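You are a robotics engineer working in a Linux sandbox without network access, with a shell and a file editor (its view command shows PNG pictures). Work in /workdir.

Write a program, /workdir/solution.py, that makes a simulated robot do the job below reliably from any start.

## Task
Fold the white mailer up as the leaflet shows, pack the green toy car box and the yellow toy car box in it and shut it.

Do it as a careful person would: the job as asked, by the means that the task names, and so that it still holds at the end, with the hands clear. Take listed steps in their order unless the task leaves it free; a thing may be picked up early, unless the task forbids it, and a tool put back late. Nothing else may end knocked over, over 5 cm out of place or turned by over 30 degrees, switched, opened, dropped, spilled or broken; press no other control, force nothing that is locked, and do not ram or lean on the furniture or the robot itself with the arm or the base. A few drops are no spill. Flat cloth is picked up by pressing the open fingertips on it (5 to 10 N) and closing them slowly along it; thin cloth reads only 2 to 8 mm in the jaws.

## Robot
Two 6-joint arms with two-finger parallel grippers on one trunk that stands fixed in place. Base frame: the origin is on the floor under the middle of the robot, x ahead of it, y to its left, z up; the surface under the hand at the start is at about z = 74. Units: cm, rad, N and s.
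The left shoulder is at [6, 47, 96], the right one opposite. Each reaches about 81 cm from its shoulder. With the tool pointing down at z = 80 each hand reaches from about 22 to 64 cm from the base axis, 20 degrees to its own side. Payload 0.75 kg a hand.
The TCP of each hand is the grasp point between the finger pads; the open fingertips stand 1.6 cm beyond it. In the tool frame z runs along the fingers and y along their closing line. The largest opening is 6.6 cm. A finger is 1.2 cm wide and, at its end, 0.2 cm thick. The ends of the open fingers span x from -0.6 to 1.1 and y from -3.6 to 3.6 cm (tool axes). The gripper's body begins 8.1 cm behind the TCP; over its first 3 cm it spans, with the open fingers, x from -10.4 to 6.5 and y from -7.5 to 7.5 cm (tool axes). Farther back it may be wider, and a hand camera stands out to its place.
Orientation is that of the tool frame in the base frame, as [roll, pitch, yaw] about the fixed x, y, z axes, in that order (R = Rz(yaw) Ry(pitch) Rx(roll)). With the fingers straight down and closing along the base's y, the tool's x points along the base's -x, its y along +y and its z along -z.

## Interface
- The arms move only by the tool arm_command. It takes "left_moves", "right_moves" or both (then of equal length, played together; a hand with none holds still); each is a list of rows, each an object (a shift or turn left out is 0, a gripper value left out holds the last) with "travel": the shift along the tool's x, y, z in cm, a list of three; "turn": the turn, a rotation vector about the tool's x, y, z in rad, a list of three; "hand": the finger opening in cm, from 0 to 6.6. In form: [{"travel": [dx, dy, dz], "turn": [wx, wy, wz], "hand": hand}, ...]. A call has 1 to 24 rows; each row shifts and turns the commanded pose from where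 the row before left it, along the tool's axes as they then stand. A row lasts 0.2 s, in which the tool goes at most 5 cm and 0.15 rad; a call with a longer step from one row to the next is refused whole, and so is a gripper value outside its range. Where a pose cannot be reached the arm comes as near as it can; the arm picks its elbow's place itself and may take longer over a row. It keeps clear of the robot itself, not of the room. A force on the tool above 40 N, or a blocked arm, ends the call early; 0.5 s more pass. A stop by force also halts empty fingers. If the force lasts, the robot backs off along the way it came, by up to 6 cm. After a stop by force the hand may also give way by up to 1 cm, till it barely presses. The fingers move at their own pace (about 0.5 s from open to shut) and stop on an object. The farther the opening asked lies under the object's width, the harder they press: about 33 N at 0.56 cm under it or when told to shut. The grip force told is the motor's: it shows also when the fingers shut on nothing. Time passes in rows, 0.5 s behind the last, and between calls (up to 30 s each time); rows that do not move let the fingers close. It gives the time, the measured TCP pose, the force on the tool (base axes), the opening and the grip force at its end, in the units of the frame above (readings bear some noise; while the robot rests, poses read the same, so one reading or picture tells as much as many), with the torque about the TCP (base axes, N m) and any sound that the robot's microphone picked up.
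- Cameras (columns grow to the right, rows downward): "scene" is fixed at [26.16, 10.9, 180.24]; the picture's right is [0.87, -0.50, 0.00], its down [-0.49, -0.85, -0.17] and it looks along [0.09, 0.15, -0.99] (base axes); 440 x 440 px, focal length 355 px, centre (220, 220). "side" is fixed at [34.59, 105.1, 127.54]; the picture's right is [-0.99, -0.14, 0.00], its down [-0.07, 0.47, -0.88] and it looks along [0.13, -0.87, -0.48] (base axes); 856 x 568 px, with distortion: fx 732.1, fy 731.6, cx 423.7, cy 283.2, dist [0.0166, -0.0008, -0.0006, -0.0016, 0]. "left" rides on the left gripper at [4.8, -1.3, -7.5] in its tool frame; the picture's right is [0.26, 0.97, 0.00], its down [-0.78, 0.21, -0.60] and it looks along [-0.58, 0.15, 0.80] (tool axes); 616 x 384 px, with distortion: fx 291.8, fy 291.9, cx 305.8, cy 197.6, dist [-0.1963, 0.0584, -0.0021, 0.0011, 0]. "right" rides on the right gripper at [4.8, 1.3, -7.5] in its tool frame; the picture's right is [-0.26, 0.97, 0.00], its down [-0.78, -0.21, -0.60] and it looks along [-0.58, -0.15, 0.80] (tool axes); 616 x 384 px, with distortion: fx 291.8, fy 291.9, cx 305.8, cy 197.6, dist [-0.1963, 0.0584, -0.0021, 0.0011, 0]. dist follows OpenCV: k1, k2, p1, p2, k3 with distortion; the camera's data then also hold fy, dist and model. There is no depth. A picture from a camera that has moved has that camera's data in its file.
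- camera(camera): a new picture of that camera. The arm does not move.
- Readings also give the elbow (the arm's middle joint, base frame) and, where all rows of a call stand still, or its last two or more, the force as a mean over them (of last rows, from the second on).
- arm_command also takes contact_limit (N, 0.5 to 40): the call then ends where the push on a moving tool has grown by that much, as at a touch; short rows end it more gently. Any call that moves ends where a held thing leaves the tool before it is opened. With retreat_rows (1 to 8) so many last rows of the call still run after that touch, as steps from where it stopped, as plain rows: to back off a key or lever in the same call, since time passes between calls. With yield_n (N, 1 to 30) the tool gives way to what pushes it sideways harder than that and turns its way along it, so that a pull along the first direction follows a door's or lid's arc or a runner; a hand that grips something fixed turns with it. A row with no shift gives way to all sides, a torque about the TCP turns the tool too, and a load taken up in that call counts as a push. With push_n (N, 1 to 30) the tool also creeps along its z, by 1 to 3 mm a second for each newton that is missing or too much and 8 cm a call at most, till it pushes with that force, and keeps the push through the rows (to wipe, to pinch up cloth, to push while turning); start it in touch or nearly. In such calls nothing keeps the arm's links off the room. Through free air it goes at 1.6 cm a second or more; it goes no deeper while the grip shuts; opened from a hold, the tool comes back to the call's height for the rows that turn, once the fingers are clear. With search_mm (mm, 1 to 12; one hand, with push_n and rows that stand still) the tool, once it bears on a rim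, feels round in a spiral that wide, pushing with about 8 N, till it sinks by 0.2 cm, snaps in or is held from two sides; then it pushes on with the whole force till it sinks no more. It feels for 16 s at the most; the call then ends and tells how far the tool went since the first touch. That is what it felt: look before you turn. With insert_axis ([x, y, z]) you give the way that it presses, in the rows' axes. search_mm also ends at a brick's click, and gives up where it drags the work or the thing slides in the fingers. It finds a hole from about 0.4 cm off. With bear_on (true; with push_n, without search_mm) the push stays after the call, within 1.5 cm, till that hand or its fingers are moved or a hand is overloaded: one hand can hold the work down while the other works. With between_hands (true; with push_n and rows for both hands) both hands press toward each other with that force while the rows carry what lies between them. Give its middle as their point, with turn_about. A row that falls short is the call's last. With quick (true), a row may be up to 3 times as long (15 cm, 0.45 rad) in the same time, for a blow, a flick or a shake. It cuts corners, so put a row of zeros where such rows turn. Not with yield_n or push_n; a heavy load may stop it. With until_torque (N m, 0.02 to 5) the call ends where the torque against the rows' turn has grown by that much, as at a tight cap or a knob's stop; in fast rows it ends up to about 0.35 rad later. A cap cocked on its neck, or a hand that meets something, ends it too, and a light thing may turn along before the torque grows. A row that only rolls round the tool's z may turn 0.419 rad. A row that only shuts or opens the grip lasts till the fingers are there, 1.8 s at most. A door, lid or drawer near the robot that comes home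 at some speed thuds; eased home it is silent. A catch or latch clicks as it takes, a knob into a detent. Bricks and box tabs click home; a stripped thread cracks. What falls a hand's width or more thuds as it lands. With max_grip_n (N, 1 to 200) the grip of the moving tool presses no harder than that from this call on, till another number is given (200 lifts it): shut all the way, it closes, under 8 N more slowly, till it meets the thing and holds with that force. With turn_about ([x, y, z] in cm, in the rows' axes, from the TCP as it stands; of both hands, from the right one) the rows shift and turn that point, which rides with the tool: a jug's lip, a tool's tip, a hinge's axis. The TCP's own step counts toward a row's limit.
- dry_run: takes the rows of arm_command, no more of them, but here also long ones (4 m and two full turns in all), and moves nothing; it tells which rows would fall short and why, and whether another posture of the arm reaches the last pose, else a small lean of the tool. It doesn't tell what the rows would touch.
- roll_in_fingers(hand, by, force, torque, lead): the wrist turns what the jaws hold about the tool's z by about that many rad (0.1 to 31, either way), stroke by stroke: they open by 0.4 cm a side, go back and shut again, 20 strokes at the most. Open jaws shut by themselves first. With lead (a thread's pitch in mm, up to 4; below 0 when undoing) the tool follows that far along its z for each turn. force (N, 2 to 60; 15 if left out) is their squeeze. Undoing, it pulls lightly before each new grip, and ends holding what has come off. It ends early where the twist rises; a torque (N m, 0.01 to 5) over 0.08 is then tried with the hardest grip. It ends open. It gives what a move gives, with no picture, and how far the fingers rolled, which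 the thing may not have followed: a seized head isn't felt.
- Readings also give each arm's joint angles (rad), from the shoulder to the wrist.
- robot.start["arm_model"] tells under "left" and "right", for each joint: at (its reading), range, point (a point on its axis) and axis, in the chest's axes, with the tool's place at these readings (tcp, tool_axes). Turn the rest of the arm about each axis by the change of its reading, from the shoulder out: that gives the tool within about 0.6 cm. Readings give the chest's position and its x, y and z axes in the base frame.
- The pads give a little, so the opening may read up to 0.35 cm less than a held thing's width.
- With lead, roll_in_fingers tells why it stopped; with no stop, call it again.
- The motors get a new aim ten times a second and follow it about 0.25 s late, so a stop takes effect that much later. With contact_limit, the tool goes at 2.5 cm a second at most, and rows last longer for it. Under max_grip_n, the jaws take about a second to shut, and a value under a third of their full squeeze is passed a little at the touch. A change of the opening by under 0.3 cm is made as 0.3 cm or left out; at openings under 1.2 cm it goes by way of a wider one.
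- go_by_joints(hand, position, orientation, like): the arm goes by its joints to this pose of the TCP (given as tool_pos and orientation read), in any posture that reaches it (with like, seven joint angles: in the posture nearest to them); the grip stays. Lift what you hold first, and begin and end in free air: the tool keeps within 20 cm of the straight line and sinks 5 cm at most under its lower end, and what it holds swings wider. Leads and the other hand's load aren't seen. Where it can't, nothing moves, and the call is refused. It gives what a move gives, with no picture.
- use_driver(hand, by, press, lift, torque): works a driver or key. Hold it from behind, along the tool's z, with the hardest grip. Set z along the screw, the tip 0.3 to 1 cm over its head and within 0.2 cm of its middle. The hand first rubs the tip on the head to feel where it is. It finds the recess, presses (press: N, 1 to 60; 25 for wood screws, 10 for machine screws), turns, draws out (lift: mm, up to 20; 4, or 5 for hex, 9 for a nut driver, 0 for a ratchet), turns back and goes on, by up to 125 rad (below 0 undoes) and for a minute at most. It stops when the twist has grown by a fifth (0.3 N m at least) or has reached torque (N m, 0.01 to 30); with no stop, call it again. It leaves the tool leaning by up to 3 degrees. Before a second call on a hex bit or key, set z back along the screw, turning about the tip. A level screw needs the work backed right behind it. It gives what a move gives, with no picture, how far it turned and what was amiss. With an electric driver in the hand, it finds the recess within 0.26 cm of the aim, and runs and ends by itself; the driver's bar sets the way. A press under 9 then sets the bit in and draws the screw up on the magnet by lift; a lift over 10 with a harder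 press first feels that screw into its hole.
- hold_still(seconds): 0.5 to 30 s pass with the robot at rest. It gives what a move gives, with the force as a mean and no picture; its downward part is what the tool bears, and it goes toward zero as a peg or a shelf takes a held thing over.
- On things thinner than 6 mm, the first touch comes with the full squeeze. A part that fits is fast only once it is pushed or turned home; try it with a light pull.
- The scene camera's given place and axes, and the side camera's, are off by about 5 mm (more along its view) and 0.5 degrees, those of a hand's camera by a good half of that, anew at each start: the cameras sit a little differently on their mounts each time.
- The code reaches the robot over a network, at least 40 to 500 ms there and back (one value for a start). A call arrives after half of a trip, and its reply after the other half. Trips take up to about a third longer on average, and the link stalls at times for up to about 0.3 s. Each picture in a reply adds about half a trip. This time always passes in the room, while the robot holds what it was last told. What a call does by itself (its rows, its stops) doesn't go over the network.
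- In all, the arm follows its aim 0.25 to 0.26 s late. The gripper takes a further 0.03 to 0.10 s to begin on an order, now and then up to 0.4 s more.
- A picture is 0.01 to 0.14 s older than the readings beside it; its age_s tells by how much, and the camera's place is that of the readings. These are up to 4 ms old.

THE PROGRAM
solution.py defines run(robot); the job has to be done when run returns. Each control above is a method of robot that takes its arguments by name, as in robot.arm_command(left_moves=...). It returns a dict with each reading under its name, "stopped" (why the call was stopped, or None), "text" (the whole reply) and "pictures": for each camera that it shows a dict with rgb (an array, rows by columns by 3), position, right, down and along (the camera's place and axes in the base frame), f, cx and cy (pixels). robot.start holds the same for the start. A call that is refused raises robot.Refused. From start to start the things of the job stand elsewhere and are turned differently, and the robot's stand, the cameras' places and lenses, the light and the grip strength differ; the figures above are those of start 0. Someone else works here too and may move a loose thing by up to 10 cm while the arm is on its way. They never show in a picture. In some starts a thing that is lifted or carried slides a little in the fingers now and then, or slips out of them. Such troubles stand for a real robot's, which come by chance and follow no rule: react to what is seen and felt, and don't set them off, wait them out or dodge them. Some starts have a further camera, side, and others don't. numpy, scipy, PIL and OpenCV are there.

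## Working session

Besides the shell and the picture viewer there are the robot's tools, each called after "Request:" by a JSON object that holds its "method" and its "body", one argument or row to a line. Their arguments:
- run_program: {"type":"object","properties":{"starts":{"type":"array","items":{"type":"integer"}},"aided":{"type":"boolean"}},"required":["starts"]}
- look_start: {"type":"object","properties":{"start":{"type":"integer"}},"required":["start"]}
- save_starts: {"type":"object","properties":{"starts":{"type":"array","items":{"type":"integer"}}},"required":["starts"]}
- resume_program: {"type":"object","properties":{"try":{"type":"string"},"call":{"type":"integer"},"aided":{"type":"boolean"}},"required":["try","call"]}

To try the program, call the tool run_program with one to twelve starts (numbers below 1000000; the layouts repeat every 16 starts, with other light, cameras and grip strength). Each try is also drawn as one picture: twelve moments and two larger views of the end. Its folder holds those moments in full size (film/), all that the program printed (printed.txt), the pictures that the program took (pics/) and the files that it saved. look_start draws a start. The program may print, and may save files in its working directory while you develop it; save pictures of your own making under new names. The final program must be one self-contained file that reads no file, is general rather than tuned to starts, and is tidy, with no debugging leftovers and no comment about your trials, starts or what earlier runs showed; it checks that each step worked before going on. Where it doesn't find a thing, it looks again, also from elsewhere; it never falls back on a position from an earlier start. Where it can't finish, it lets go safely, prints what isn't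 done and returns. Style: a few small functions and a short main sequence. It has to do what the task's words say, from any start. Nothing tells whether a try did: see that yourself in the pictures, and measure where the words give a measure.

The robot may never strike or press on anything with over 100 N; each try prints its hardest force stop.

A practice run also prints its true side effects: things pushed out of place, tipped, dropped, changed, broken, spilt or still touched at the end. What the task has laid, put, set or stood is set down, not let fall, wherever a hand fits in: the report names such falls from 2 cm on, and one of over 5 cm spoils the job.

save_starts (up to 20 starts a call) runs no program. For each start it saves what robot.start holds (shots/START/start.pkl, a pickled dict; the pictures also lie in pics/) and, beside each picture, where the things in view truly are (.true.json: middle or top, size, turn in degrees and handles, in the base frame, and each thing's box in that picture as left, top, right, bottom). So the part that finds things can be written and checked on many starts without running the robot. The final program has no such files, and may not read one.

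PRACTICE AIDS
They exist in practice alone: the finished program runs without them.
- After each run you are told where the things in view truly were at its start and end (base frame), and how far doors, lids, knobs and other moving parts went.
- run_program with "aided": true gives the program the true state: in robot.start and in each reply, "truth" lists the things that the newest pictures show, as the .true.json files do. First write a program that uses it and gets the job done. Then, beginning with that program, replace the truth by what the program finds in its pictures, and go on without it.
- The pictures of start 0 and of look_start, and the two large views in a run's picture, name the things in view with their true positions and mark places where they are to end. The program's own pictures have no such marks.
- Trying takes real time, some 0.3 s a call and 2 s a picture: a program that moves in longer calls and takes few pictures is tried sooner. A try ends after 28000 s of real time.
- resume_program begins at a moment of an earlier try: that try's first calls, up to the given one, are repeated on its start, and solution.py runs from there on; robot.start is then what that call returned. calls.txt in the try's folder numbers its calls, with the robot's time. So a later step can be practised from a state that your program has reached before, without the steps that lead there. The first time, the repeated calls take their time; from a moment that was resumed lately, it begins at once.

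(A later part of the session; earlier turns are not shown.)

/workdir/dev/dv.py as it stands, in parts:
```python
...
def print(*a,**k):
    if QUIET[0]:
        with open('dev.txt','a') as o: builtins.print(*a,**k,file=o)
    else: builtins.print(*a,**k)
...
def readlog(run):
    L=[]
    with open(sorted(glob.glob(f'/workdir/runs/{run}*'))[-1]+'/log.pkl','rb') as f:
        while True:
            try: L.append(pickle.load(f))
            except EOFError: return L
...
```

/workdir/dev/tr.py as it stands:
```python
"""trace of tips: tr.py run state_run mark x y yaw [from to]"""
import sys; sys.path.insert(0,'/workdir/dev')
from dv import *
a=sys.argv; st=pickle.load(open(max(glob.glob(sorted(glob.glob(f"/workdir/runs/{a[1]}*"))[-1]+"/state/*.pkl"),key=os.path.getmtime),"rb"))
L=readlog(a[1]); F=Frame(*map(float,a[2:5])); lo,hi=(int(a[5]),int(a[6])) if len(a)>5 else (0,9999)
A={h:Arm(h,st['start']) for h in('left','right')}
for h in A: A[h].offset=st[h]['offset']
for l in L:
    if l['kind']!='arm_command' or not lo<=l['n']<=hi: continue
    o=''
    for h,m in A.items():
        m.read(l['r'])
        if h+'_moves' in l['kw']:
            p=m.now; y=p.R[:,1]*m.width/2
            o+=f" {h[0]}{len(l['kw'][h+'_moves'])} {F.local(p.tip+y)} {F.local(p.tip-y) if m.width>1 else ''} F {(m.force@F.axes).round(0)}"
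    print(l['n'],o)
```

View /workdir/runs/043_start14/film.png

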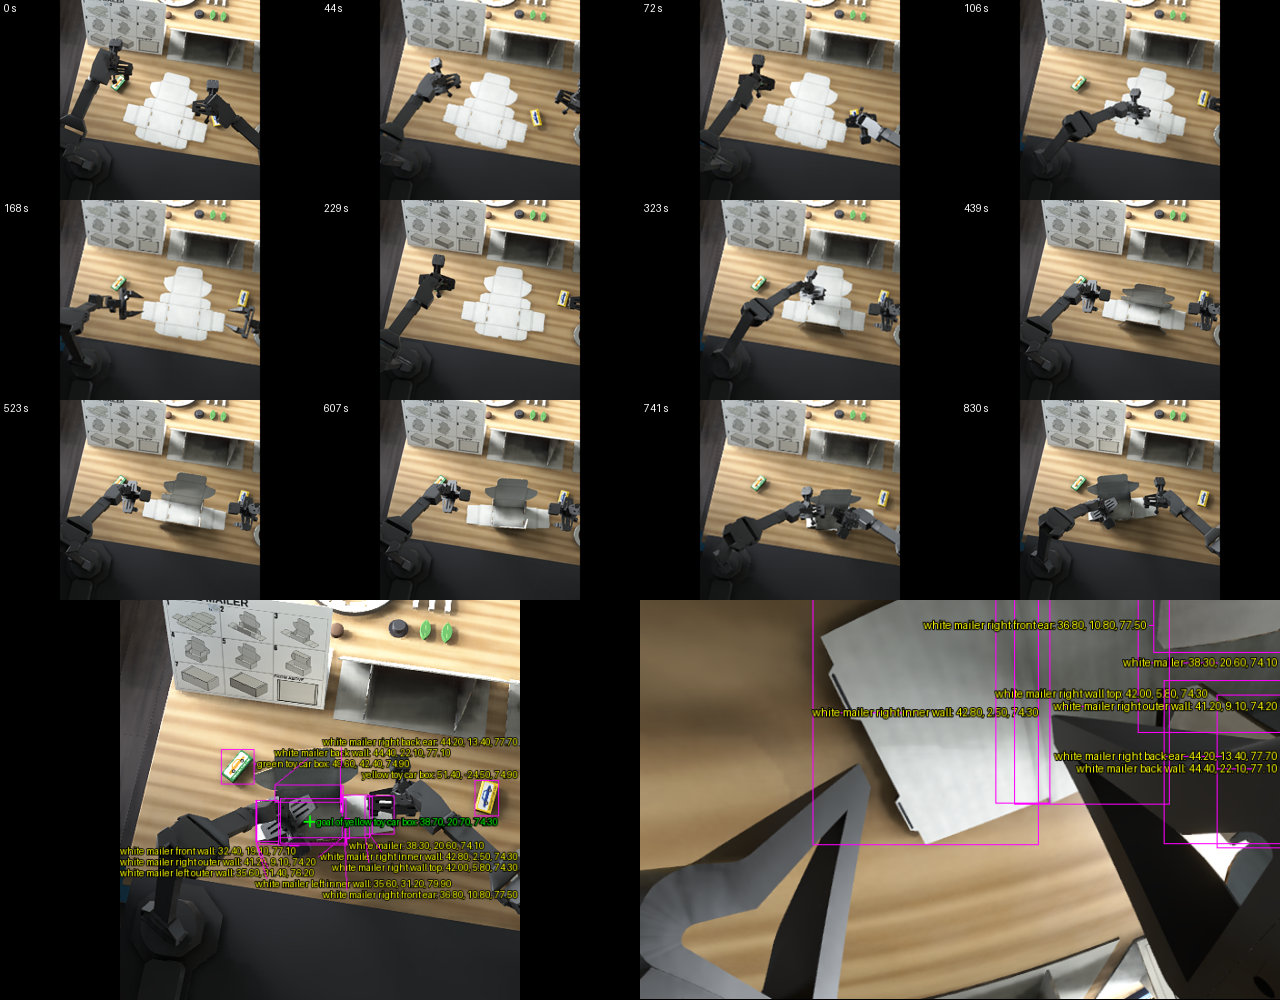

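```bash
cd /workdir && python3 - <<'E'
import sys; sys.path.insert(0,'/workdir/dev')
from dv import *
L=readlog('043_start14')
for l in L:
    if l['n']==191: print([t['name'][13:] for t in l['r']['truth']]); print([t for t in l['r']['truth'] if 'ear' in t['name'] or 'wing' in t['name']][:1])
E
echo; python3 dev/tr.py 043_start0 38.1 5.0 -89 121 133;echo; python3 dev/tr.py 043_start14 37.7 5.5 -91 107 119; echo; python3 dev/tr.py 043_start0 0 0 0 73 79;  python3 dev/tr.py 043_start14 0 0 0 60 65; grep locate runs/043_start0/dev.txt | cut -c1-32
```

```text
['', ' box', 'inside', 'r box', 'left inner wall', 'right inner wall', 'right lid wing', 'left wall top', 'right wall top', 'left lid wing', 'right back ear', 'right outer wall', 'left outer wall', 'left back ear', 'left front ear', 'right front ear']
[{'name': 'white mailer right lid wing', 'centre': [45.6, -4.8, 85.3], 'handles': [[45.8, -6.9, 86.4]], 'moves': 'turns', 'axis': [-0.18, 0.0, -0.98], 'pivot': [45.6, -2.5, 85.1], 'now': 0.1, 'shut_open': [90.0, 0.0]}]

121  l3 [0.02 3.76 5.13]  F [-3. -4.  3.]
122  l2 [0.04 3.65 1.11]  F [-3. -3.  3.]
123  l5 [-0.05  3.54  0.44]  F [-4. -3. 24.]
124  r15 [18.89 -2.35 13.61] [25.49 -2.57 13.58] F [-0. -0.  2.]
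125  r19 [22.05 -5.68 13.31] [22.11  0.85 14.3 ] F [ 4. -5. -1.]
126  r22 [  3.69 -12.11   7.41] [ 3.75 -5.59  8.42] F [ 8. -3. -0.]
127  r2 [  3.81 -12.83   2.78] [ 3.74 -6.31  3.81] F [-2.  1.  3.]
128  r1 [  3.42 -12.56   3.13] [ 3.35 -6.05  4.19] F [ 5. -3.  0.]
129  r1 [  3.97 -12.71   2.83] [ 3.89 -6.18  3.82] F [-9.  4. -3.]
130  r1 [  3.65 -12.43   3.14] [ 3.61 -5.92  4.2 ] F [ 2. -1. -2.]
131  r3 [  3.7  -12.45   0.87] [ 3.65 -5.93  1.92] F [ 1. -0.  2.]
132  r2 [  3.91 -12.56   0.03] [ 3.89 -6.04  1.05] F [ 1. -1.  8.]
133  l5 [-0.02  3.57  0.42]  F [-3.  3. 21.] r5 [  3.85 -11.92   0.05] [ 3.69 -5.41  1.09] F [ 13. -17.   6.]

107  l3 [0.3  3.41 4.57]  F [-4. -5.  2.]
108  l2 [0.45 3.34 1.17]  F [-3. -3.  4.]
109  l5 [0.44 3.36 0.56]  F [-7. -5. 27.]
110  r15 [19.31 -1.43 13.97] [25.89 -1.36 13.98] F [-0. -0.  3.]
111  r19 [22.37 -4.49 13.59] [22.39  2.01 14.64] F [ 4. -5. -1.]
112  r22 [  3.87 -12.89   7.57] [ 3.86 -6.4   8.63] F [ 9. -2.  2.]
113  r2 [  4.26 -13.03   2.97] [ 4.24 -6.53  3.98] F [-1.  0.  1.]
114  r3 [  4.31 -13.04   0.78] [ 4.28 -6.53  1.78] F [-1.  1.  2.]
115  r2 [  4.41 -13.11   0.03] [ 4.4  -6.61  1.02] F [ 0.  1. 13.]
116  l5 [0.46 3.38 0.57]  F [-4.  1. 25.] r5 [  4.37 -12.34   0.07] [ 4.23 -5.83  1.12] F [ 12. -13.   7.]
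117  l4 [0.47 3.38 0.56]  F [-6. -4. 25.] r4 [ 5.39 -7.54  4.22] [ 5.51 -1.04  5.26] F [ 7. -3.  0.]
118  l5 [0.46 3.37 0.57]  F [-5. -5. 27.] r5 [  4.3  -12.55   4.43] [ 4.25 -6.05  5.45] F [-9.  4. -2.]
119  r5 [  4.51 -13.3    0.3 ] [ 4.48 -6.8   1.29] F [1. 0. 1.]

73  r1 [39.28 -7.27  1.91]  F [2. 1. 0.]
74  l4 [36.53 18.33  0.39]  F [-10.  10.  28.] r4 [38.97 -7.67  0.29]  F [-8. -8. 24.]
75  l9 [37.37 17.94  0.42]  F [-12.   5.  20.] r9 [37.17 -8.3   0.33]  F [11.  2. 11.]
76  l2 [37.48 18.13  0.42]  F [ 0. -3.  9.] r2 [37.21 -8.09  0.33]  F [ -6. -19.  30.]
77  l1 [37.55 18.37  0.47]  F [-1.  1.  3.] r1 [37.32 -7.46  0.53]  F [2. 3. 0.]
78  l3 [37.57 18.16  6.39]  F [ 0.  0. -3.] r3 [37.5  -7.45  6.55]  F [-1.  1. -3.]
79  l23 [43.14 39.83 23.87] [43.15 33.25 23.86] F [ 2. -1. -2.] r23 [ 43.28 -23.05  23.67] [ 43.22 -29.65  23.67] F [ 5.  3. -0.]
60  l4 [36.86 17.73  0.45]  F [-10.   9.  27.] r4 [35.07 -8.43  0.38]  F [ -9. -12.  26.]
61  l9 [36.98 18.31  0.46]  F [ 4. -4. 14.] r9 [36.83 -7.88  0.42]  F [-14. -10.  23.]
62  l1 [37.   18.31  0.44]  F [-8. 11. 31.] r1 [36.9  -7.86  0.39]  F [-17. -15.  28.]
63  l1 [37.2  18.04  0.72]  F [ 1. -1. -0.] r1 [36.97 -7.75  0.47]  F [0. 1. 2.]
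64  l3 [37.18 18.03  6.42]  F [ 0. -2. -4.] r3 [37.14 -7.66  6.53]  F [-0.  0. -3.]
65  l22 [42.95 39.54 23.54] [42.98 32.94 23.52] F [ 2. -1. -3.] r22 [ 42.72 -22.73  23.88] [ 42.68 -29.31  23.88] F [6. 3. 0.]
locate [ 39.31  24.73 -53.7 ] 28
locate [ 39.36  24.73 -53.7 ] 29
locate [ 39.94  23.65 -53.58] 29
locate [ 39.99  23.68 -53.57] 29
locate [ 35.97   5.4  -51.52] 36
locate [ 37.99   5.18 -83.67] 36
locate [ 37.87   5.21 -88.75] 36
locate [ 37.93   5.22 -88.75] 36
locate [ 37.77   5.43 -88.44] 36
```

```bash
cd /workdir; ls; wc -l src/*.py dev/*.py; cat src/a_core.py
```

```text
dev
pics
runs
shots
solution.py
src
src_ctx5a
src_ctx6a
start0
view
   373 src/a_core.py
    44 src/b_model.py
   258 src/c_sight.py
   152 src/d_mailer.py
   236 src/e_fold.py
   136 src/f_pack.py
   112 src/g_lid.py
    99 src/h_main.py
   115 dev/bot.py
    13 dev/cal.py
    28 dev/cal2.py
   107 dev/dv.py
    38 dev/flat.py
    28 dev/geom0.py
    46 dev/kin.py
    46 dev/lib.py
   129 dev/mock.py
    19 dev/mont.py
    23 dev/outline.py
     6 dev/qs.py
    22 dev/reach.py
    16 dev/stiff.py
     9 dev/stiff2.py
    16 dev/tr.py
  2071 total
"""Fold the white mailer, pack the two toy car boxes in it and shut it."""
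import re
from collections import namedtuple

import cv2
import numpy as np
from scipy.ndimage import gaussian_filter, map_coordinates
from scipy.optimize import least_squares
from scipy.spatial.transform import Rotation

TABLE = 74.0
X, Y, Z = np.eye(3)


class Failure(Exception):
    """A step that could not be done."""


# ---------------------------------------------------------------- geometry

def unit(v):
    return np.asarray(v, float) / np.linalg.norm(v)


def turn(axis, degrees):
    return cv2.Rodrigues(np.asarray(axis, float) * np.radians(degrees))[0]


def rotvec(R):
    return Rotation.from_matrix(R).as_rotvec()


def spin(vector):
    return cv2.Rodrigues(np.asarray(vector, float))[0]


def aim(fingers, camera):
    """Tool axes with the fingers along one direction and the hand's camera toward another."""
    z = unit(fingers)
    y = unit(np.cross(z, camera))
    return np.column_stack([np.cross(y, z), y, z])


def camera_axes(picture):
    return Rotation.from_matrix(np.column_stack([picture[key] for key in ("right", "down", "along")])).as_matrix()


class Frame:
    """Axes on the table: u to the mailer's right, v to its back, w up; `side` -1 mirrors u."""

    def __init__(self, x, y, yaw, side=1):
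        self.place, self.side = np.array([x, y, yaw], float), side
        self.origin = np.array([x, y, TABLE])
        self.axes = turn(Z, yaw) @ np.diag([side, 1.0, 1.0])

    def __call__(self, point):
        return self.origin + np.asarray(point, float) @ self.axes.T

    def local(self, point):
        return (point - self.origin) @ self.axes

    def seen_by(self, arm):
        """The same axes with u pointing to that arm's side."""
        return Frame(*self.place, arm.side)

    def pose(self, point, fingers, camera, grip=0.0, finger=None, force=None):
        """Fingertips at a point; with `finger`, the one that lies that way is put there."""
        R = aim(self.axes @ fingers, self.axes @ camera)
        tip = self(point)
        if finger is not None:
            tip = tip - R[:, 1] * np.sign(R[:, 1] @ self.axes @ finger) * grip / 2
        return Pose(tip, R, grip, None if force is None else self.axes @ force)


def down(lean, toward=0.0):
    """Direction of fingers whose hand leans by `lean` degrees, to u (toward = 0) or to v (90)."""
    return -turn(Z, toward) @ turn(Y, lean) @ Z


# ---------------------------------------------------------------- arms

SHOULDER = np.array([6.0, -47.0, 96.0])
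JOINT_AXES = [Z, Y, Y, Z, Y, Z]
LINKS = np.array([[0, 0, 0], [5.955, 0, 30], [0, 0, 30], [0, 0, 0], [0, 0, 0], [0, 0, 19.97]])
JOINT_LOW = np.array([-3.054, -1.815, 0.035, -3.054, -1.833, -3.054])
JOINT_HIGH = np.array([3.054, 1.222, 3.107, 3.054, 2.199, 3.054])
POSTURE = np.array([0.8, 0.5, 1.2, 0, 1.5, 0])          # the wrist's usual branch
FLIPPED = POSTURE * [1, 1, 1, 1, -1, 1]
AS_IS = ()
STIFFNESS = np.array([85, 300, 250, 30, 66, 20.0])      # N m / rad
SAG = np.radians([0, 2.35, 1.4, 3, 5, 0])               # per unit of gravity load
FRICTION = np.radians([0.22, 0, 0.3, 0.13, 0.15, 0.25])
LOAD_FRICTION = np.radians([0, 1.3, 1.0, 0, 0, 0])
TIP = 1.6                                               # fingertips beyond the TCP
OPEN = 6.6
FINGER = np.array([[x * k, y, z] for k in (1, -1) for x, y, z in [   # corners, from the tip of its pad
    (0.6, 0, 0), (0.6, 0.25, 0), (2.9, 0.4, -6.3), (2.9, 2.7, -6.3), (2, 0.6, -9.3), (2, 2.7, -9.3)]])
PALM = np.array([[x, y * k, z] for k in (1, -1) for x, y, z in [     # corners, from the fingertips
    (1.8, 7.5, -9.3), (-1.8, 7.5, -9.3), (1.8, 7.5, -12), (-1.8, 7.5, -12), (6.5, 2.5, -8.8), (6.5, 2.5, -11.2),
    (-10.4, 2.3, -11), (-10.4, 2.3, -15.5), (-6, 2.3, -11)]])
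CUBE = np.array([[x, y, z] for x in (1, -1) for y in (1, -1) for z in (1, -1)])
PLATFORM = 16.9, 83.0                                   # face and top of the robot's own base

Pose = namedtuple("Pose", "tip R grip force", defaults=(None, None))


def chain(q):
    """TCP pose of the right arm, with the place and axis of each joint."""
    p, R, places, axes = SHOULDER, np.eye(3), [], []
    for angle, axis, link in zip(q, JOINT_AXES, LINKS):
        places.append(p)
        axes.append(R @ axis)
        R = R @ spin(axis * angle)
        p = p + R @ link
    return p, R, np.array(places), np.array(axes)


def solve_chain(p, R, near):
    """Joint angles of the right arm for a TCP pose, in the posture nearest to `near`."""
    wrist = p - R @ LINKS[5] - SHOULDER
    upper, fore, kink = np.linalg.norm(LINKS[1]), LINKS[2, 2], np.arctan2(LINKS[1, 0], LINKS[1, 2])
    bend = np.arccos(np.clip((wrist @ wrist - upper ** 2 - fore ** 2) / (2 * upper * fore), -1, 1))
    waist = np.arctan2(wrist[1], wrist[0])
    lift = np.arctan2(np.hypot(*wrist[:2]), wrist[2]) - np.arctan2(fore * np.sin(bend), upper + fore * np.cos(bend))
    W = (spin(Z * waist) @ spin(Y * (lift + bend))).T @ R
    roll, pitch, twist = np.arctan2(W[1, 2], W[0, 2]), np.arccos(np.clip(W[2, 2], -1, 1)), np.arctan2(W[2, 1], -W[2, 0])
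    options = [np.array([waist, lift - kink, bend + kink, roll + k * np.pi, pitch * (1 - 2 * k), twist + k * np.pi])
               for k in (0, 1)]
    options = [near + (q - near + np.pi) % (2 * np.pi) - np.pi for q in options]
    return min(options, key=lambda q: np.abs(q - near) @ [0, 0, 0, 1, 3, 0.3])


class Arm:
    """One arm: where its fingertips truly are, and what to command to bring them somewhere.

    The left arm is the mirror image of the right one. `offset` holds the errors of the joint
    readings; sag, friction and the wanted push are fed forward through the joints' stiffness.
    """

    def __init__(self, name, reply):
        self.name = name
        self.side = 1 if name == "right" else -1
        self.mirror = np.diag([1.0, self.side, 1.0])
        self.home = np.array([36, 5 - 22 * self.side, TABLE + 14])
        self.offset = np.zeros(6)
        self.mount = np.zeros(6)
        self.bias = np.zeros(6)
        self.slip = np.zeros(6)
        self.push = np.zeros(3)
        self.read(reply)
        self.resync()
        (p, R), picture = self.read_pose, reply["pictures"][name]
        self.lens_axes, self.lens_place = R.T @ camera_axes(picture), R.T @ (picture["position"] - p)

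    def forward(self, q):
        p, R = chain(q)[:2]
        return self.mirror @ p, self.mirror @ R @ self.mirror

    def inverse(self, p, R, near):
        return solve_chain(self.mirror @ p, self.mirror @ R @ self.mirror, near)

    def read(self, reply):
        get = lambda key: np.array(reply[f"{self.name}_{key}"], float)
        self.read_pose = get("tool_pos"), Rotation.from_euler("xyz", get("orientation")).as_matrix()
        self.q = np.delete(get("joint angles"), 2)
        exact = self.inverse(*self.read_pose, self.q)
        if np.abs(exact - self.q).max() < 0.01:
            self.q = exact
        self.force, self.moment = get("contact_force"), get("moment")
        self.width = float(get("width"))

    def true_pose(self, q):
        p, R = self.forward(q + self.offset)
        return Pose(p + TIP * R[:, 2], R)

    @property
    def now(self):
        return self.true_pose(self.q)

    @property
    def goal(self):
        return self.true_pose(self.aimed)

    def lens(self, q):
        """Axes and place of the hand's camera."""
        p, R = self.forward(q + self.offset)
        return R @ spin(self.mount[:3]) @ self.lens_axes, p + R @ (self.lens_place + self.mount[3:])

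    def hulls(self):
        """Corners of the arm's parts: both fingers, then the rest."""
        (tip, R), joints = self.now[:2], chain(self.q + self.offset)[2] @ self.mirror
        fingers = [tip + (FINGER + self.width / 2 * Y) * [1, k, 1] @ R.T for k in (1, -1)]
        line = [*joints[1:4], tip - 12 * R[:, 2]]
        return fingers + [tip + PALM @ R.T] + [np.r_[a + 3.3 * CUBE, b + 3.3 * CUBE] for a, b in zip(line, line[1:])]

    def joints_for(self, pose, near):
        near = near if len(near) else np.r_[self.aimed[:3], 0.9 * self.aimed[3], self.aimed[4], 0]
        return self.inverse(pose.tip - TIP * pose.R[:, 2], pose.R, near + self.offset) - self.offset

    def lead(self, q, slip, push):
        """How far the command has to run ahead of the joints."""
        p, R, places, axes = chain(q)
        lever = lambda point: np.cross(axes, point - places)
        joint = np.arange(6)
        load = -(0.5 * (joint < 2) * lever(places[2])[:, 2] + (joint < 3) * lever(places[3])[:, 2]
                 + np.cross(axes, R @ [-1, 0, 9])[:, 2]) / 100
        torque = lever(p + TIP * R[:, 2]) @ (self.mirror @ push) / 100
        return -SAG * load + slip * (FRICTION + LOAD_FRICTION * np.abs(load)) + torque / STIFFNESS

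    def resync(self):
        """Estimate the commanded pose from the readings, as needed after a stopped call."""
        p, R, places, axes = chain(self.q)
        torque = np.cross(axes, p - places) @ (self.mirror @ self.force) / 100
        torque += axes @ (self.side * self.mirror @ self.moment)
        self.aimed, self.slip, self.bias, self.push = self.q, np.zeros(6), np.zeros(6), np.zeros(3)
        self.command = self.q + self.lead(self.q, self.slip, self.push) - torque / STIFFNESS

    def learn(self):
        """In free air, take up what is left between aim and reading."""
        rest = self.command - self.q - self.lead(self.q, self.slip, self.push)
        if np.abs(rest).max() > 0.03:
            self.resync()
        else:
            self.bias, self.aimed = rest, self.q

    def row(self, q, grip, push):
        """The next row of arm_command, which brings the joints to q."""
        self.slip = np.clip(self.slip + (q - self.aimed) / 0.0015, -1, 1)
        p0, R0 = self.forward(self.command)
        self.aimed, self.push = q, push
        p1, R1 = self.forward(q + self.bias + self.lead(q, self.slip, push))
        shift, swing = p1 - p0, rotvec(R0.T @ R1)
        share = 1 / max(1, np.linalg.norm(shift) / 4.9, np.linalg.norm(swing) / 0.147)
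        self.command = self.inverse(p0 + share * shift, R0 @ spin(share * swing), q)
        row = {"travel": (share * R0.T @ shift).tolist(), "turn": (share * swing).tolist()}
        return row if grip is None else dict(row, hand=float(grip))


def within_reach(q, margin=0.05):
    return bool((q > JOINT_LOW + margin).all() and (q < JOINT_HIGH - margin).all() and q[2] > 0.4)


def clear_of_platform(pose):
    corners = pose.tip + np.r_[PALM, FINGER + 3.3 * Y, -FINGER * [1, 1, -1] - 3.3 * Y] @ pose.R.T
    return bool(((corners[:, 0] > PLATFORM[0] + 2) | (corners[:, 2] > PLATFORM[1] + 3.5)).all())


class Rig:
    """Both arms of the robot, moved by way points of their true fingertips."""

    def __init__(self, robot):
        self.robot = robot
        self.left, self.right = Arm("left", robot.start), Arm("right", robot.start)
        self.arms = self.left, self.right
        scene = robot.start["pictures"]["scene"]
        self.scene_pose = camera_axes(scene), np.array(scene["position"], float)
        self.reply, self.clicks = robot.start, 0

    def move(self, ways, speed=15.0, posture=None, resume=3, **options):
        """Move each arm of `ways` through its poses, the arms keeping step; False if it was cut short.

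        With a posture the way goes by the joints. Card that slides off a finger reads as a lost grip and stops the call; then the way is resumed.
        """
        ways = {arm: [way] if isinstance(way, Pose) else list(way) for arm, way in ways.items()}
        tracks, leg_of_row = {arm: [(arm.aimed, None, arm.push)] for arm in ways}, []
        for k in range(max(map(len, ways.values()))):
            legs = {arm: (arm.true_pose(tracks[arm][-1][0]), way[min(k, len(way) - 1)]) for arm, way in ways.items()}
            count = max(self.rows_needed(arm, tracks[arm][-1], *leg, speed, posture) for arm, leg in legs.items())
            leg_of_row += [k] * count
            for arm, (a, b) in legs.items():
                tracks[arm] += self.leg(arm, tracks[arm][-1], a, b, count, posture)
        stop = self.play({arm: track[1:] for arm, track in tracks.items()}, options)
        if stop is not None and resume and "left the tool" in self.reply["text"]:
            rest = {arm: way[min(leg_of_row[stop], len(way) - 1):] for arm, way in ways.items()}
            return self.move(rest, speed, posture, resume - 1, **options)
        return stop is None

    @staticmethod
    def rows_needed(arm, last, a, b, speed, posture):
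        q, _, push = last
        rows = max(np.linalg.norm(b.tip - a.tip) / min(0.2 * speed, 3.0), np.linalg.norm(rotvec(a.R.T @ b.R)) / 0.1,
                   np.linalg.norm(push - (0 if b.force is None else b.force)) / 5)
        if posture is not None:
            rows = max(rows, np.abs(arm.joints_for(b, posture) - q) @ [14, 14, 12, 7.5, 7.5, 7.5])
        return max(1, int(np.ceil(rows - 1e-6)))

    @staticmethod
    def leg(arm, last, a, b, count, posture):
        q0, _, push0 = last
        push1 = np.zeros(3) if b.force is None else np.asarray(b.force, float)
        q, swing, track = q0, rotvec(a.R.T @ b.R), []
        for t in np.arange(1, count + 1) / count:
            if posture is not None:
                q = q0 + t * (arm.joints_for(b, posture) - q0)
            else:
                q = arm.joints_for(Pose(a.tip + t * (b.tip - a.tip), a.R @ spin(t * swing)), q)
            if 2.98 < abs(q[5]) < 3.2:
                q[5] = np.sign(q[5]) * 2.98
            if not within_reach(q):
                raise Failure(f"the {arm.name} arm cannot reach {b.tip.round()} {q.round(2)}")
            track.append((q, b.grip, push0 + t * (push1 - push0)))
        return track

    def play(self, tracks, options):
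        """Send the tracks; gives the row at which they were stopped, or None."""
        for start in range(0, len(next(iter(tracks.values()))), 24):
            moves = {f"{arm.name}_moves": [arm.row(*step) for step in track[start:start + 24]]
                     for arm, track in tracks.items()}
            reply = self.take(self.robot.arm_command(**moves, **options))
            if reply["stopped"] or "out of reach" in reply["text"]:
                for arm in tracks:
                    arm.resync()
                row = re.search(r"in row (\d+)", reply["text"])
                return start + (max(int(row[1]) - 1, 0) if row else 0)
        return None

    def take(self, reply):
        for arm in self.arms:
            arm.read(reply)
        self.clicks += str(reply.get("heard")).count("click")
        self.reply = reply
        return reply

    def swing(self, poses, posture=POSTURE):
        """Go by the joints to poses in free air."""
        self.move(poses, speed=20, posture=posture)

    def travel(self, poses, clear=12.0, exact=True, posture=POSTURE):
        """Rise to `clear` above the table, go over to the poses and come down; wide turns are made at the side."""
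        high = lambda pose: Pose(np.r_[pose.tip[:2], max(pose.tip[2], TABLE + clear)], pose.R, pose.grip)
        low = {arm: high(arm.goal) for arm in poses if arm.goal.tip[2] < TABLE + clear - 0.3}
        if low:
            self.move(low)
        turning = [arm for arm, pose in poses.items() if np.abs(arm.joints_for(pose, posture) - arm.aimed).max() > 0.8]
        if turning:
            self.swing({arm: Pose(arm.home, arm.goal.R) for arm in turning}, AS_IS)
            self.swing({arm: Pose(arm.home, poses[arm].R, poses[arm].grip) for arm in turning}, posture)
        self.swing({arm: high(pose) for arm, pose in poses.items()}, posture)
        for arm in poses:
            arm.learn()
        if exact:
            self.move(poses)
            self.settle(poses, 0.25)

    def settle(self, poses, tolerance=0.12):
        """Move to poses in free air and correct until the fingertips are there."""
        for _ in range(3):
            poses = {arm: pose for arm, pose in poses.items() if np.linalg.norm(arm.now.tip - pose.tip) > tolerance}
            if not poses:
                break
            for arm in poses:
                arm.learn()
            self.move(poses)

    def insist(self, poses, along=(1, 1, 1), rounds=2, limit=1.5):
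        """Against a load, aim beyond the poses by what the fingertips fell short."""
        extra = {arm: np.zeros(3) for arm in poses}
        for _ in range(rounds):
            for arm, pose in poses.items():
                extra[arm] = np.clip(extra[arm] + (pose.tip - arm.now.tip) * along, -limit, limit)
            self.move({arm: pose._replace(tip=pose.tip + extra[arm]) for arm, pose in poses.items()}, speed=3)

    def grip(self, arm, width, **options):
        reply = self.take(self.robot.arm_command(**{f"{arm.name}_moves": [{"hand": width}]}, **options))
        if reply["stopped"] or "out of reach" in reply["text"]:
            arm.resync()

    def look(self, arm=None):
        """A new view from a hand's camera, or from the scene camera."""
        name = arm.name if arm else "scene"
        picture = self.robot.camera(camera=name)["pictures"][name]
        hulls = [hull for other in self.arms for hull in other.hulls()[:2 if other is arm else None]]
        return View(picture, *(arm.lens(arm.q) if arm else self.scene_pose), hulls)
```

```bash
cd /workdir; cat src/b_model.py src/c_sight.py
```

```text
# ---------------------------------------------------------------- the mailer

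CARD = 0.28
Panel = namedtuple("Panel", "parent hinge out outline")


def cut_pattern():
    """Each panel of the flat blank: what it hangs on, where, which way it lies, and its outline."""
    both = lambda half: half + [(-u, v) for u, v in half[::-1]]
    along = lambda half: half + [(u, -v) for u, v in half[::-1]]
    ear = [(8.49, 5.6), (12.92, 5.6), (13.4, 6.05), (13.4, 9.62), (10.9, 11.04), (8.49, 11.2)]
    panels = {
        "base": Panel(None, 0, X, both([(8.83, -5.4), (8.83, 5.4)])),
        "front wall": Panel("base", 5.4, -Y, both([(0.55, -10.5), (1.08, -11.41), (8.49, -11.41), (8.49, -5.4)])),
        "back wall": Panel("base", 5.4, Y, both([(8.49, 5.4), (8.49, 11.5)])),
        "lid": Panel("back wall", 11.5, Y, both([(7.7, 11.5), (7.7, 21.9)])),
        "tuck": Panel("lid", 21.9, Y, both([(7.24, 21.9), (7.24, 25.4), (6.94, 26.32), (6.24, 27.09), (5.25, 27.43)])),
    }
    for hand, side in (("right", 1), ("left", -1)):
        for name, parent, hinge, outline in [
            ("front ear", "front wall", 8.49, [(u, -v) for u, v in ear]),
            ("back ear", "back wall", 8.49, ear),
            ("wing", "lid", 7.7, [(7.7, 11.7), (9.0, 11.95), (10.3, 12.8), (11.6, 14.2), (12.86, 16.15), (12.86, 19.42), (7.7, 21.22)]),
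            ("outer wall", "base", 8.83, along([(8.83, 5.49), (14.95, 5.49)])),
            ("wall top", f"{hand} outer wall", 14.95, along([(14.95, 5.09), (15.61, 5.06)])),
            ("inner wall", f"{hand} wall top", 15.61, along([(15.61, 5.06), (21.31, 4.78), (21.31, 3.7), (21.6, 3.6), (21.6, 1.9), (21.31, 1.8)])),
        ]:
            panels[f"{hand} {name}"] = Panel(parent, hinge, side * X, [(side * u, v) for u, v in outline])
    return panels


PANELS = cut_pattern()


def place_panels(folds):
    """Rotation and shift of each panel in the mailer's axes, for fold angles in degrees."""
    placed = {"base": (np.eye(3), np.zeros(3))}
    for name, panel in list(PANELS.items())[1:]:
        R, shift = placed[panel.parent]
        pivot, fold = panel.hinge * panel.out + CARD / 2 * Z, turn(np.cross(panel.out, Z), folds.get(name, 0.0))
        placed[name] = R @ fold, shift + R @ (pivot - fold @ pivot)
    return placed


# ---------------------------------------------------------------- seeing

NAMES = list(PANELS)
FREE_TABLE = (17.5, 65.0), (-45.0, 66.0)
CELL = 0.05


def pattern_cells(points):
    return np.clip((np.asarray(points)[..., :2] + 30) / CELL, 0, 1199)


def pattern_map():
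    """The number of the panel at each place of the flat blank."""
    cells = np.full((1200, 1200), -1, np.int16)
    for index, panel in enumerate(PANELS.values()):
        cv2.fillPoly(cells, [pattern_cells(panel.outline).astype(np.int32)], index)
    return cells


def pattern_edges(step=0.45):
    """Points along each panel's outline: the panel's number, the point and the outward direction."""
    rows = []
    for index, panel in enumerate(PANELS.values()):
        outline = np.array(panel.outline)
        sense = np.sign(cv2.contourArea(outline.astype(np.float32), True))
        for a, b in zip(outline, np.roll(outline, -1, axis=0)):
            count, (du, dv) = max(1, round(np.linalg.norm(b - a) / step)), sense * unit(b - a)
            rows += [[index, *(a + (b - a) * (k + 0.5) / count), CARD / 2, dv, -du, 0] for k in range(count)]
    rows = np.array(rows)
    return rows[:, 0].astype(int), rows[:, 1:4], rows[:, 4:]


PATTERN = pattern_map()
EDGE_PANEL, EDGE_POINT, EDGE_OUT = pattern_edges()


class Shape:
    """The mailer's panels in the room."""

    def __init__(self, frame, folds):
        placed = place_panels(folds).values()
        self.R = np.array([frame.axes @ R for R, _ in placed])
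        self.shift = frame([shift for _, shift in placed])

    def world(self, panel, points):
        return np.einsum("...ij,...j->...i", self.R[panel], points) + self.shift[panel]

    def outlines(self):
        return [self.world(k, np.array([[u, v, CARD / 2] for u, v in PANELS[name].outline])) for k, name in enumerate(NAMES)]

    def cast(self, eye, points):
        """The first panel on the ray from the eye through each point (-1: none), and how far beyond the point."""
        start = np.einsum("kji,kj->ki", self.R, eye - self.shift)
        rays = np.einsum("kji,nj->nki", self.R, points - eye)
        share = (np.where(start[:, 2] > CARD / 2, CARD, 0) - start[:, 2]) / (rays[..., 2] + 1e-9)
        cells = pattern_cells(start + share[..., None] * rays).astype(int)
        share[(PATTERN[cells[..., 1], cells[..., 0]] != np.arange(len(NAMES))) | (share < 0)] = 99
        return np.where(share.min(1) < 99, share.argmin(1), -1), (share.min(1) - 1) * np.linalg.norm(points - eye, axis=1)


class View:
    """A picture with the camera's axes (columns of R) and place; parts of the robot are masked out."""

    def __init__(self, picture, R, eye, hulls=()):
        self.R, self.eye = R, eye
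        self.focal = np.array([picture["f"], picture.get("fy", picture["f"])])
        self.centre, self.dist = np.array([picture["cx"], picture["cy"]]), picture.get("dist", np.zeros(5))
        self.rgb = gaussian_filter(np.asarray(picture["rgb"], np.float32), (0.7, 0.7, 0)) + 4
        self.pale = np.minimum(self.rgb[..., 2] / self.rgb[..., 0], 1.1)          # wood is warm, card is not
        self.light = np.log(self.rgb.mean(2))
        self.hidden = np.zeros(self.pale.shape, np.uint8)
        for hull in hulls:
            self.hide(hull)

    def hide(self, corners):
        between = np.linspace(corners[:, None], corners[None], 12).reshape(-1, 3)
        between = between[self.ahead(between, 0.3)]
        if len(between) > 2:
            outline = cv2.convexHull(np.clip(self.project(between), -3000, 3000).astype(np.int32))
            cv2.fillPoly(self.hidden, [outline], 1)
            cv2.polylines(self.hidden, [outline], True, 1, 12)

    def ahead(self, points, cosine=0.45):
        return (points - self.eye) @ self.R[:, 2] > cosine * np.linalg.norm(points - self.eye, axis=-1)

    def nudged(self, nudge):
        return spin(nudge[:3]) @ self.R, self.eye + nudge[3:]

    def project(self, points, nudge=None):
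        R, eye = (self.R, self.eye) if nudge is None else self.nudged(nudge)
        local = (points - eye) @ R
        x, y = np.moveaxis(local[..., :2] / np.maximum(local[..., 2:], 1e-3), -1, 0)
        (k1, k2, p1, p2, k3), r2 = self.dist, x * x + y * y
        gain = 1 + r2 * (k1 + r2 * (k2 + r2 * k3))
        bent = [x * gain + 2 * p1 * x * y + p2 * (r2 + 2 * x * x), y * gain + p1 * (r2 + 2 * y * y) + 2 * p2 * x * y]
        return np.stack(bent, -1) * self.focal + self.centre

    def sample(self, layer, pixels, outside=np.nan):
        return map_coordinates(layer, [pixels[..., 1], pixels[..., 0]], np.float32, order=1, cval=outside)

    def on_plane(self, points, height=TABLE):
        """Where the rays through the points meet a level plane."""
        drop = np.maximum(self.eye[2] - points[..., 2:], 1e-3)
        return self.eye + (points - self.eye) * (self.eye[2] - height) / drop

    def edges(self, shape, panels=None):
        """The mailer's edges that this view shows: panel, point on it, normal in the picture, whether wood is behind."""
        keep = np.isin(EDGE_PANEL, panels) if panels is not None else slice(None)
        panel, flat, out = EDGE_PANEL[keep], EDGE_POINT[keep], EDGE_OUT[keep]
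        sight = self.eye - shape.world(panel, flat)
        sight /= np.linalg.norm(sight, axis=1, keepdims=True)
        facing = (sight * shape.R[panel, :, 2]).sum(1)
        flat = flat + np.sign(facing)[:, None] * CARD / 2 * Z
        at, inside = shape.world(panel, flat), shape.world(panel, flat - 0.2 * out)
        across = np.cross(shape.world(panel, flat + np.cross(out, Z)) - at, sight)
        across *= np.sign(((at - inside) * across).sum(1, keepdims=True)) / np.linalg.norm(across, axis=1, keepdims=True)
        pixel = self.project(at)
        tangent = self.project(shape.world(panel, flat + 0.02 * np.cross(out, Z))) - pixel
        normal = tangent[:, ::-1] * [1, -1] / (np.linalg.norm(tangent, axis=1, keepdims=True) + 1e-9)
        normal *= np.sign(((self.project(at + 0.02 * across) - pixel) * normal).sum(1, keepdims=True))
        beside, gap = shape.cast(self.eye, at + 0.55 * across)
        flush = (beside >= 0) & (np.abs((shape.R[beside, :, 2] * shape.R[panel, :, 2]).sum(1)) > 0.9) & (gap < 2.5)
        table = self.on_plane(at + across)
        wood = (beside < 0) & np.all([(table[:, k] > low) & (table[:, k] < high) for k, (low, high) in enumerate(FREE_TABLE)], 0)
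        seen = (shape.cast(self.eye, inside)[1] > -0.15) & ~flush & self.ahead(at) & (self.sample(self.hidden, pixel, 1) == 0)
        return panel[seen], flat[seen], pixel[seen], normal[seen], wood[seen]

    def contrast(self, pixel, normal, wood, offsets):
        """How much like an edge of card it looks at these offsets along the normals, from 0 to about 1."""
        line = pixel[:, None] + offsets[:, None] * normal[:, None]
        step = lambda layer: self.sample(layer, line - normal[:, None]) - self.sample(layer, line + normal[:, None])
        strength = np.where(wood[:, None], step(self.pale) / 0.16, np.abs(step(self.light)) / 0.22)
        return np.nan_to_num(strength) * (self.sample(self.hidden, line, 1) == 0)

    def match(self, shape, reach):
        """Edges of the mailer with the pixel where each is found, within `reach` pixels."""
        panel, flat, pixel, normal, wood = self.edges(shape)
        offsets = np.arange(-reach - 0.5, reach + 0.6, 0.5)
        strength = self.contrast(pixel, normal, wood, offsets)
        peaks = (strength[:, 1:-1] >= strength[:, :-2]) & (strength[:, 1:-1] > strength[:, 2:])
        best = (np.minimum(strength[:, 1:-1], 1) * peaks * (1 - 0.4 * np.abs(offsets[1:-1]) / reach)).argmax(1)
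        a, b, c = (strength[np.arange(len(best)), best + k] for k in range(3))
        offset = offsets[best + 1] + 0.25 * np.clip((a - c) / np.minimum(a - 2 * b + c, -1e-6), -1, 1)
        found = (b > 0.35) & peaks.any(1)
        weight = np.where(wood, 1.0, 0.5)
        return [array[found] for array in (panel, flat, pixel + offset[:, None] * normal, normal, weight)]

    def score(self, shape, panels=None, slack=1.5):
        """Evidence for the mailer's edges: about +0.5 for each that is there, -0.5 for each that is not."""
        _, _, pixel, normal, wood = self.edges(shape, panels)
        strength = np.clip(self.contrast(pixel, normal, wood, np.linspace(-slack, slack, 5)).max(1), 0, 1)
        return np.where(wood, strength - 0.45, 0.7 * (strength - 0.4))


def fit(views, slacks, place, folds, flaps, reaches, place_slack=5.0):
    """Adjust the mailer's place, the angles of `flaps` and the cameras' poses until the edges agree with the views.

    Slacks tell how far each may be off (cameras: degrees, cm); gives the place and the folds.
    """
    slack = np.r_[[place_slack] * 3, [10.0] * len(flaps), np.ravel([[np.radians(a)] * 3 + [b] * 3 for a, b in slacks])]

    def unpack(z):
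        x = np.zeros(len(slack))
        x[slack > 0] = z * slack[slack > 0]
        bent = {name: folds.get(name, 0.0) + change for name, change in zip(flaps, x[3:])}
        return place + x[:3], {**folds, **bent}, x[3 + len(flaps):].reshape(-1, 6)

    def errors(z, matches, scale):
        moved, bent, nudges = unpack(z)
        shape = Shape(Frame(*moved), bent)
        rows = [weight * np.arctan(((view.project(shape.world(panel, flat), nudge) - pixel) * normal).sum(1) / scale)
                for view, nudge, (panel, flat, pixel, normal, weight) in zip(views, nudges, matches)]
        return np.r_[np.concatenate(rows), z]

    z, poses = np.zeros((slack > 0).sum()), [(view.R, view.eye) for view in views]
    for reach in reaches:
        moved, bent, nudges = unpack(z)
        matches = []
        for view, nudge, pose in zip(views, nudges, poses):
            view.R, view.eye = view.nudged(nudge)
            matches.append(view.match(Shape(Frame(*moved), bent), reach))
            view.R, view.eye = pose
        z = least_squares(errors, z, args=(matches, max(1.0, reach / 2.5)), max_nfev=8).x
    place, folds, nudges = unpack(z)
    for view, nudge in zip(views, nudges):
        view.R, view.eye = view.nudged(nudge)
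    return place, folds


def table_map(view, layers, cell, height=TABLE):
    """Layers of the view as they lie over the free table, rows along x; what is not seen is nan."""
    x, y = (np.arange(low, high, cell) for low, high in FREE_TABLE)
    points = np.stack([*np.meshgrid(x, y, indexing="ij"), np.full((len(x), len(y)), height)], -1)
    pixels = view.project(points)
    seen = view.ahead(points) & (view.sample(view.hidden, pixels, 1) == 0)
    return np.array([np.where(seen, view.sample(layer, pixels), np.nan) for layer in layers])


def search(view, place, folds, yaws, cell=0.4):
    """The place on the table where the mailer's silhouette best covers what is pale."""
    pale = table_map(view, [view.pale], cell)[0]
    wood = np.nanmedian(pale)
    card = np.nan_to_num(np.clip((pale - wood) / 0.13 - 1.2, -1, 1))
    half, found = round(34 / cell), []
    card = np.pad(card, half).astype(np.float32)
    for yaw in yaws:
        mask = np.zeros((2 * half + 1,) * 2, np.uint8)
        for outline in Shape(Frame(*place[:2], yaw), folds).outlines():
            cells = (view.on_plane(outline)[:, :2] - place[:2]) / cell + half
            cv2.fillPoly(mask, [np.round(cells[:, ::-1]).astype(np.int32)], 1)
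        template = 2.0 * mask - cv2.dilate(mask, np.ones((9, 9), np.uint8))
        _, best, _, (column, row) = cv2.minMaxLoc(cv2.matchTemplate(card, template.astype(np.float32), cv2.TM_CCORR))
        found.append((best, FREE_TABLE[0][0] + row * cell, FREE_TABLE[1][0] + column * cell, yaw))
    return np.array(max(found)[1:])


CAR = np.array([8.5, 4.0, 1.8])


def paint_map(view, colour, cell, height):
    """Where that car box's paint shows, judged against the wood's own hue, and where nothing is seen."""
    red, green, blue = np.moveaxis(np.log(view.rgb + 12), 2, 0)
    hues = green - red, green - blue
    table = table_map(view, hues, 0.5)
    warm = table[1] - table[0] > 0.2
    wood = np.median(table[:, warm], axis=1) if warm.sum() > 400 else np.array([-0.17, 0.27])
    greener, yellower = table_map(view, hues, cell, height) - wood[:, None, None]
    if colour == "green":
        return (greener > 0.33) & (yellower > -0.3), np.isnan(greener)
    return (yellower > 0.22) & (greener > -0.04) & (greener < 0.25), np.isnan(greener)


def find_car(view, colour, floor=0.0, cell=0.12):
    """Place (x, y, yaw of its length) of a toy car box that lies `floor` above the table, or None."""
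    height, square = TABLE + floor + CAR[2], lambda size: np.ones((size, size), np.uint8)
    paint, unseen = (mask.astype(np.uint8) for mask in paint_map(view, colour, cell, height))
    paint, unseen = cv2.morphologyEx(paint, cv2.MORPH_OPEN, square(2)), cv2.dilate(unseen, square(5), borderValue=1)
    _, blobs, stats, _ = cv2.connectedComponentsWithStats(cv2.dilate(paint, square(15)))
    ways, found = np.array([turn(Z, a)[:2, 0] for a in range(0, 360, 10)]), []
    for blob in np.flatnonzero(stats[1:, cv2.CC_STAT_AREA] * cell ** 2 > 15) + 1:
        cells = np.argwhere((blobs == blob) & (paint > 0))
        points = cells * cell + np.array(FREE_TABLE)[:, 0]
        reach, middle = (points @ ways.T).max(0), points.mean(0)
        free = unseen[tuple(cells[(points @ ways.T).argmax(0)].T)] == 0

        def errors(place):
            corners = view.on_plane(Frame(*place)(CUBE * CAR / 2 + (floor + CAR[2] / 2) * Z), height)
            beyond = (corners[:, :2] @ ways.T).max(0) - reach
            return np.where(free, beyond, np.minimum(beyond, 0))

        if free.mean() > 0.45:
            best = min((least_squares(errors, [*middle, yaw], x_scale=[1, 1, 10], loss="soft_l1", f_scale=0.15)
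                        for yaw in (0, 60, 120)), key=lambda result: result.cost)
            pixel = np.linalg.norm([*middle, height] - view.eye) / view.focal[0]
            found.append((np.abs(best.fun[free]).mean() / (0.3 + 2.8 * pixel), list(best.x)))
    return np.array(min(found)[1]) if found and min(found)[0] < 1 else None
```

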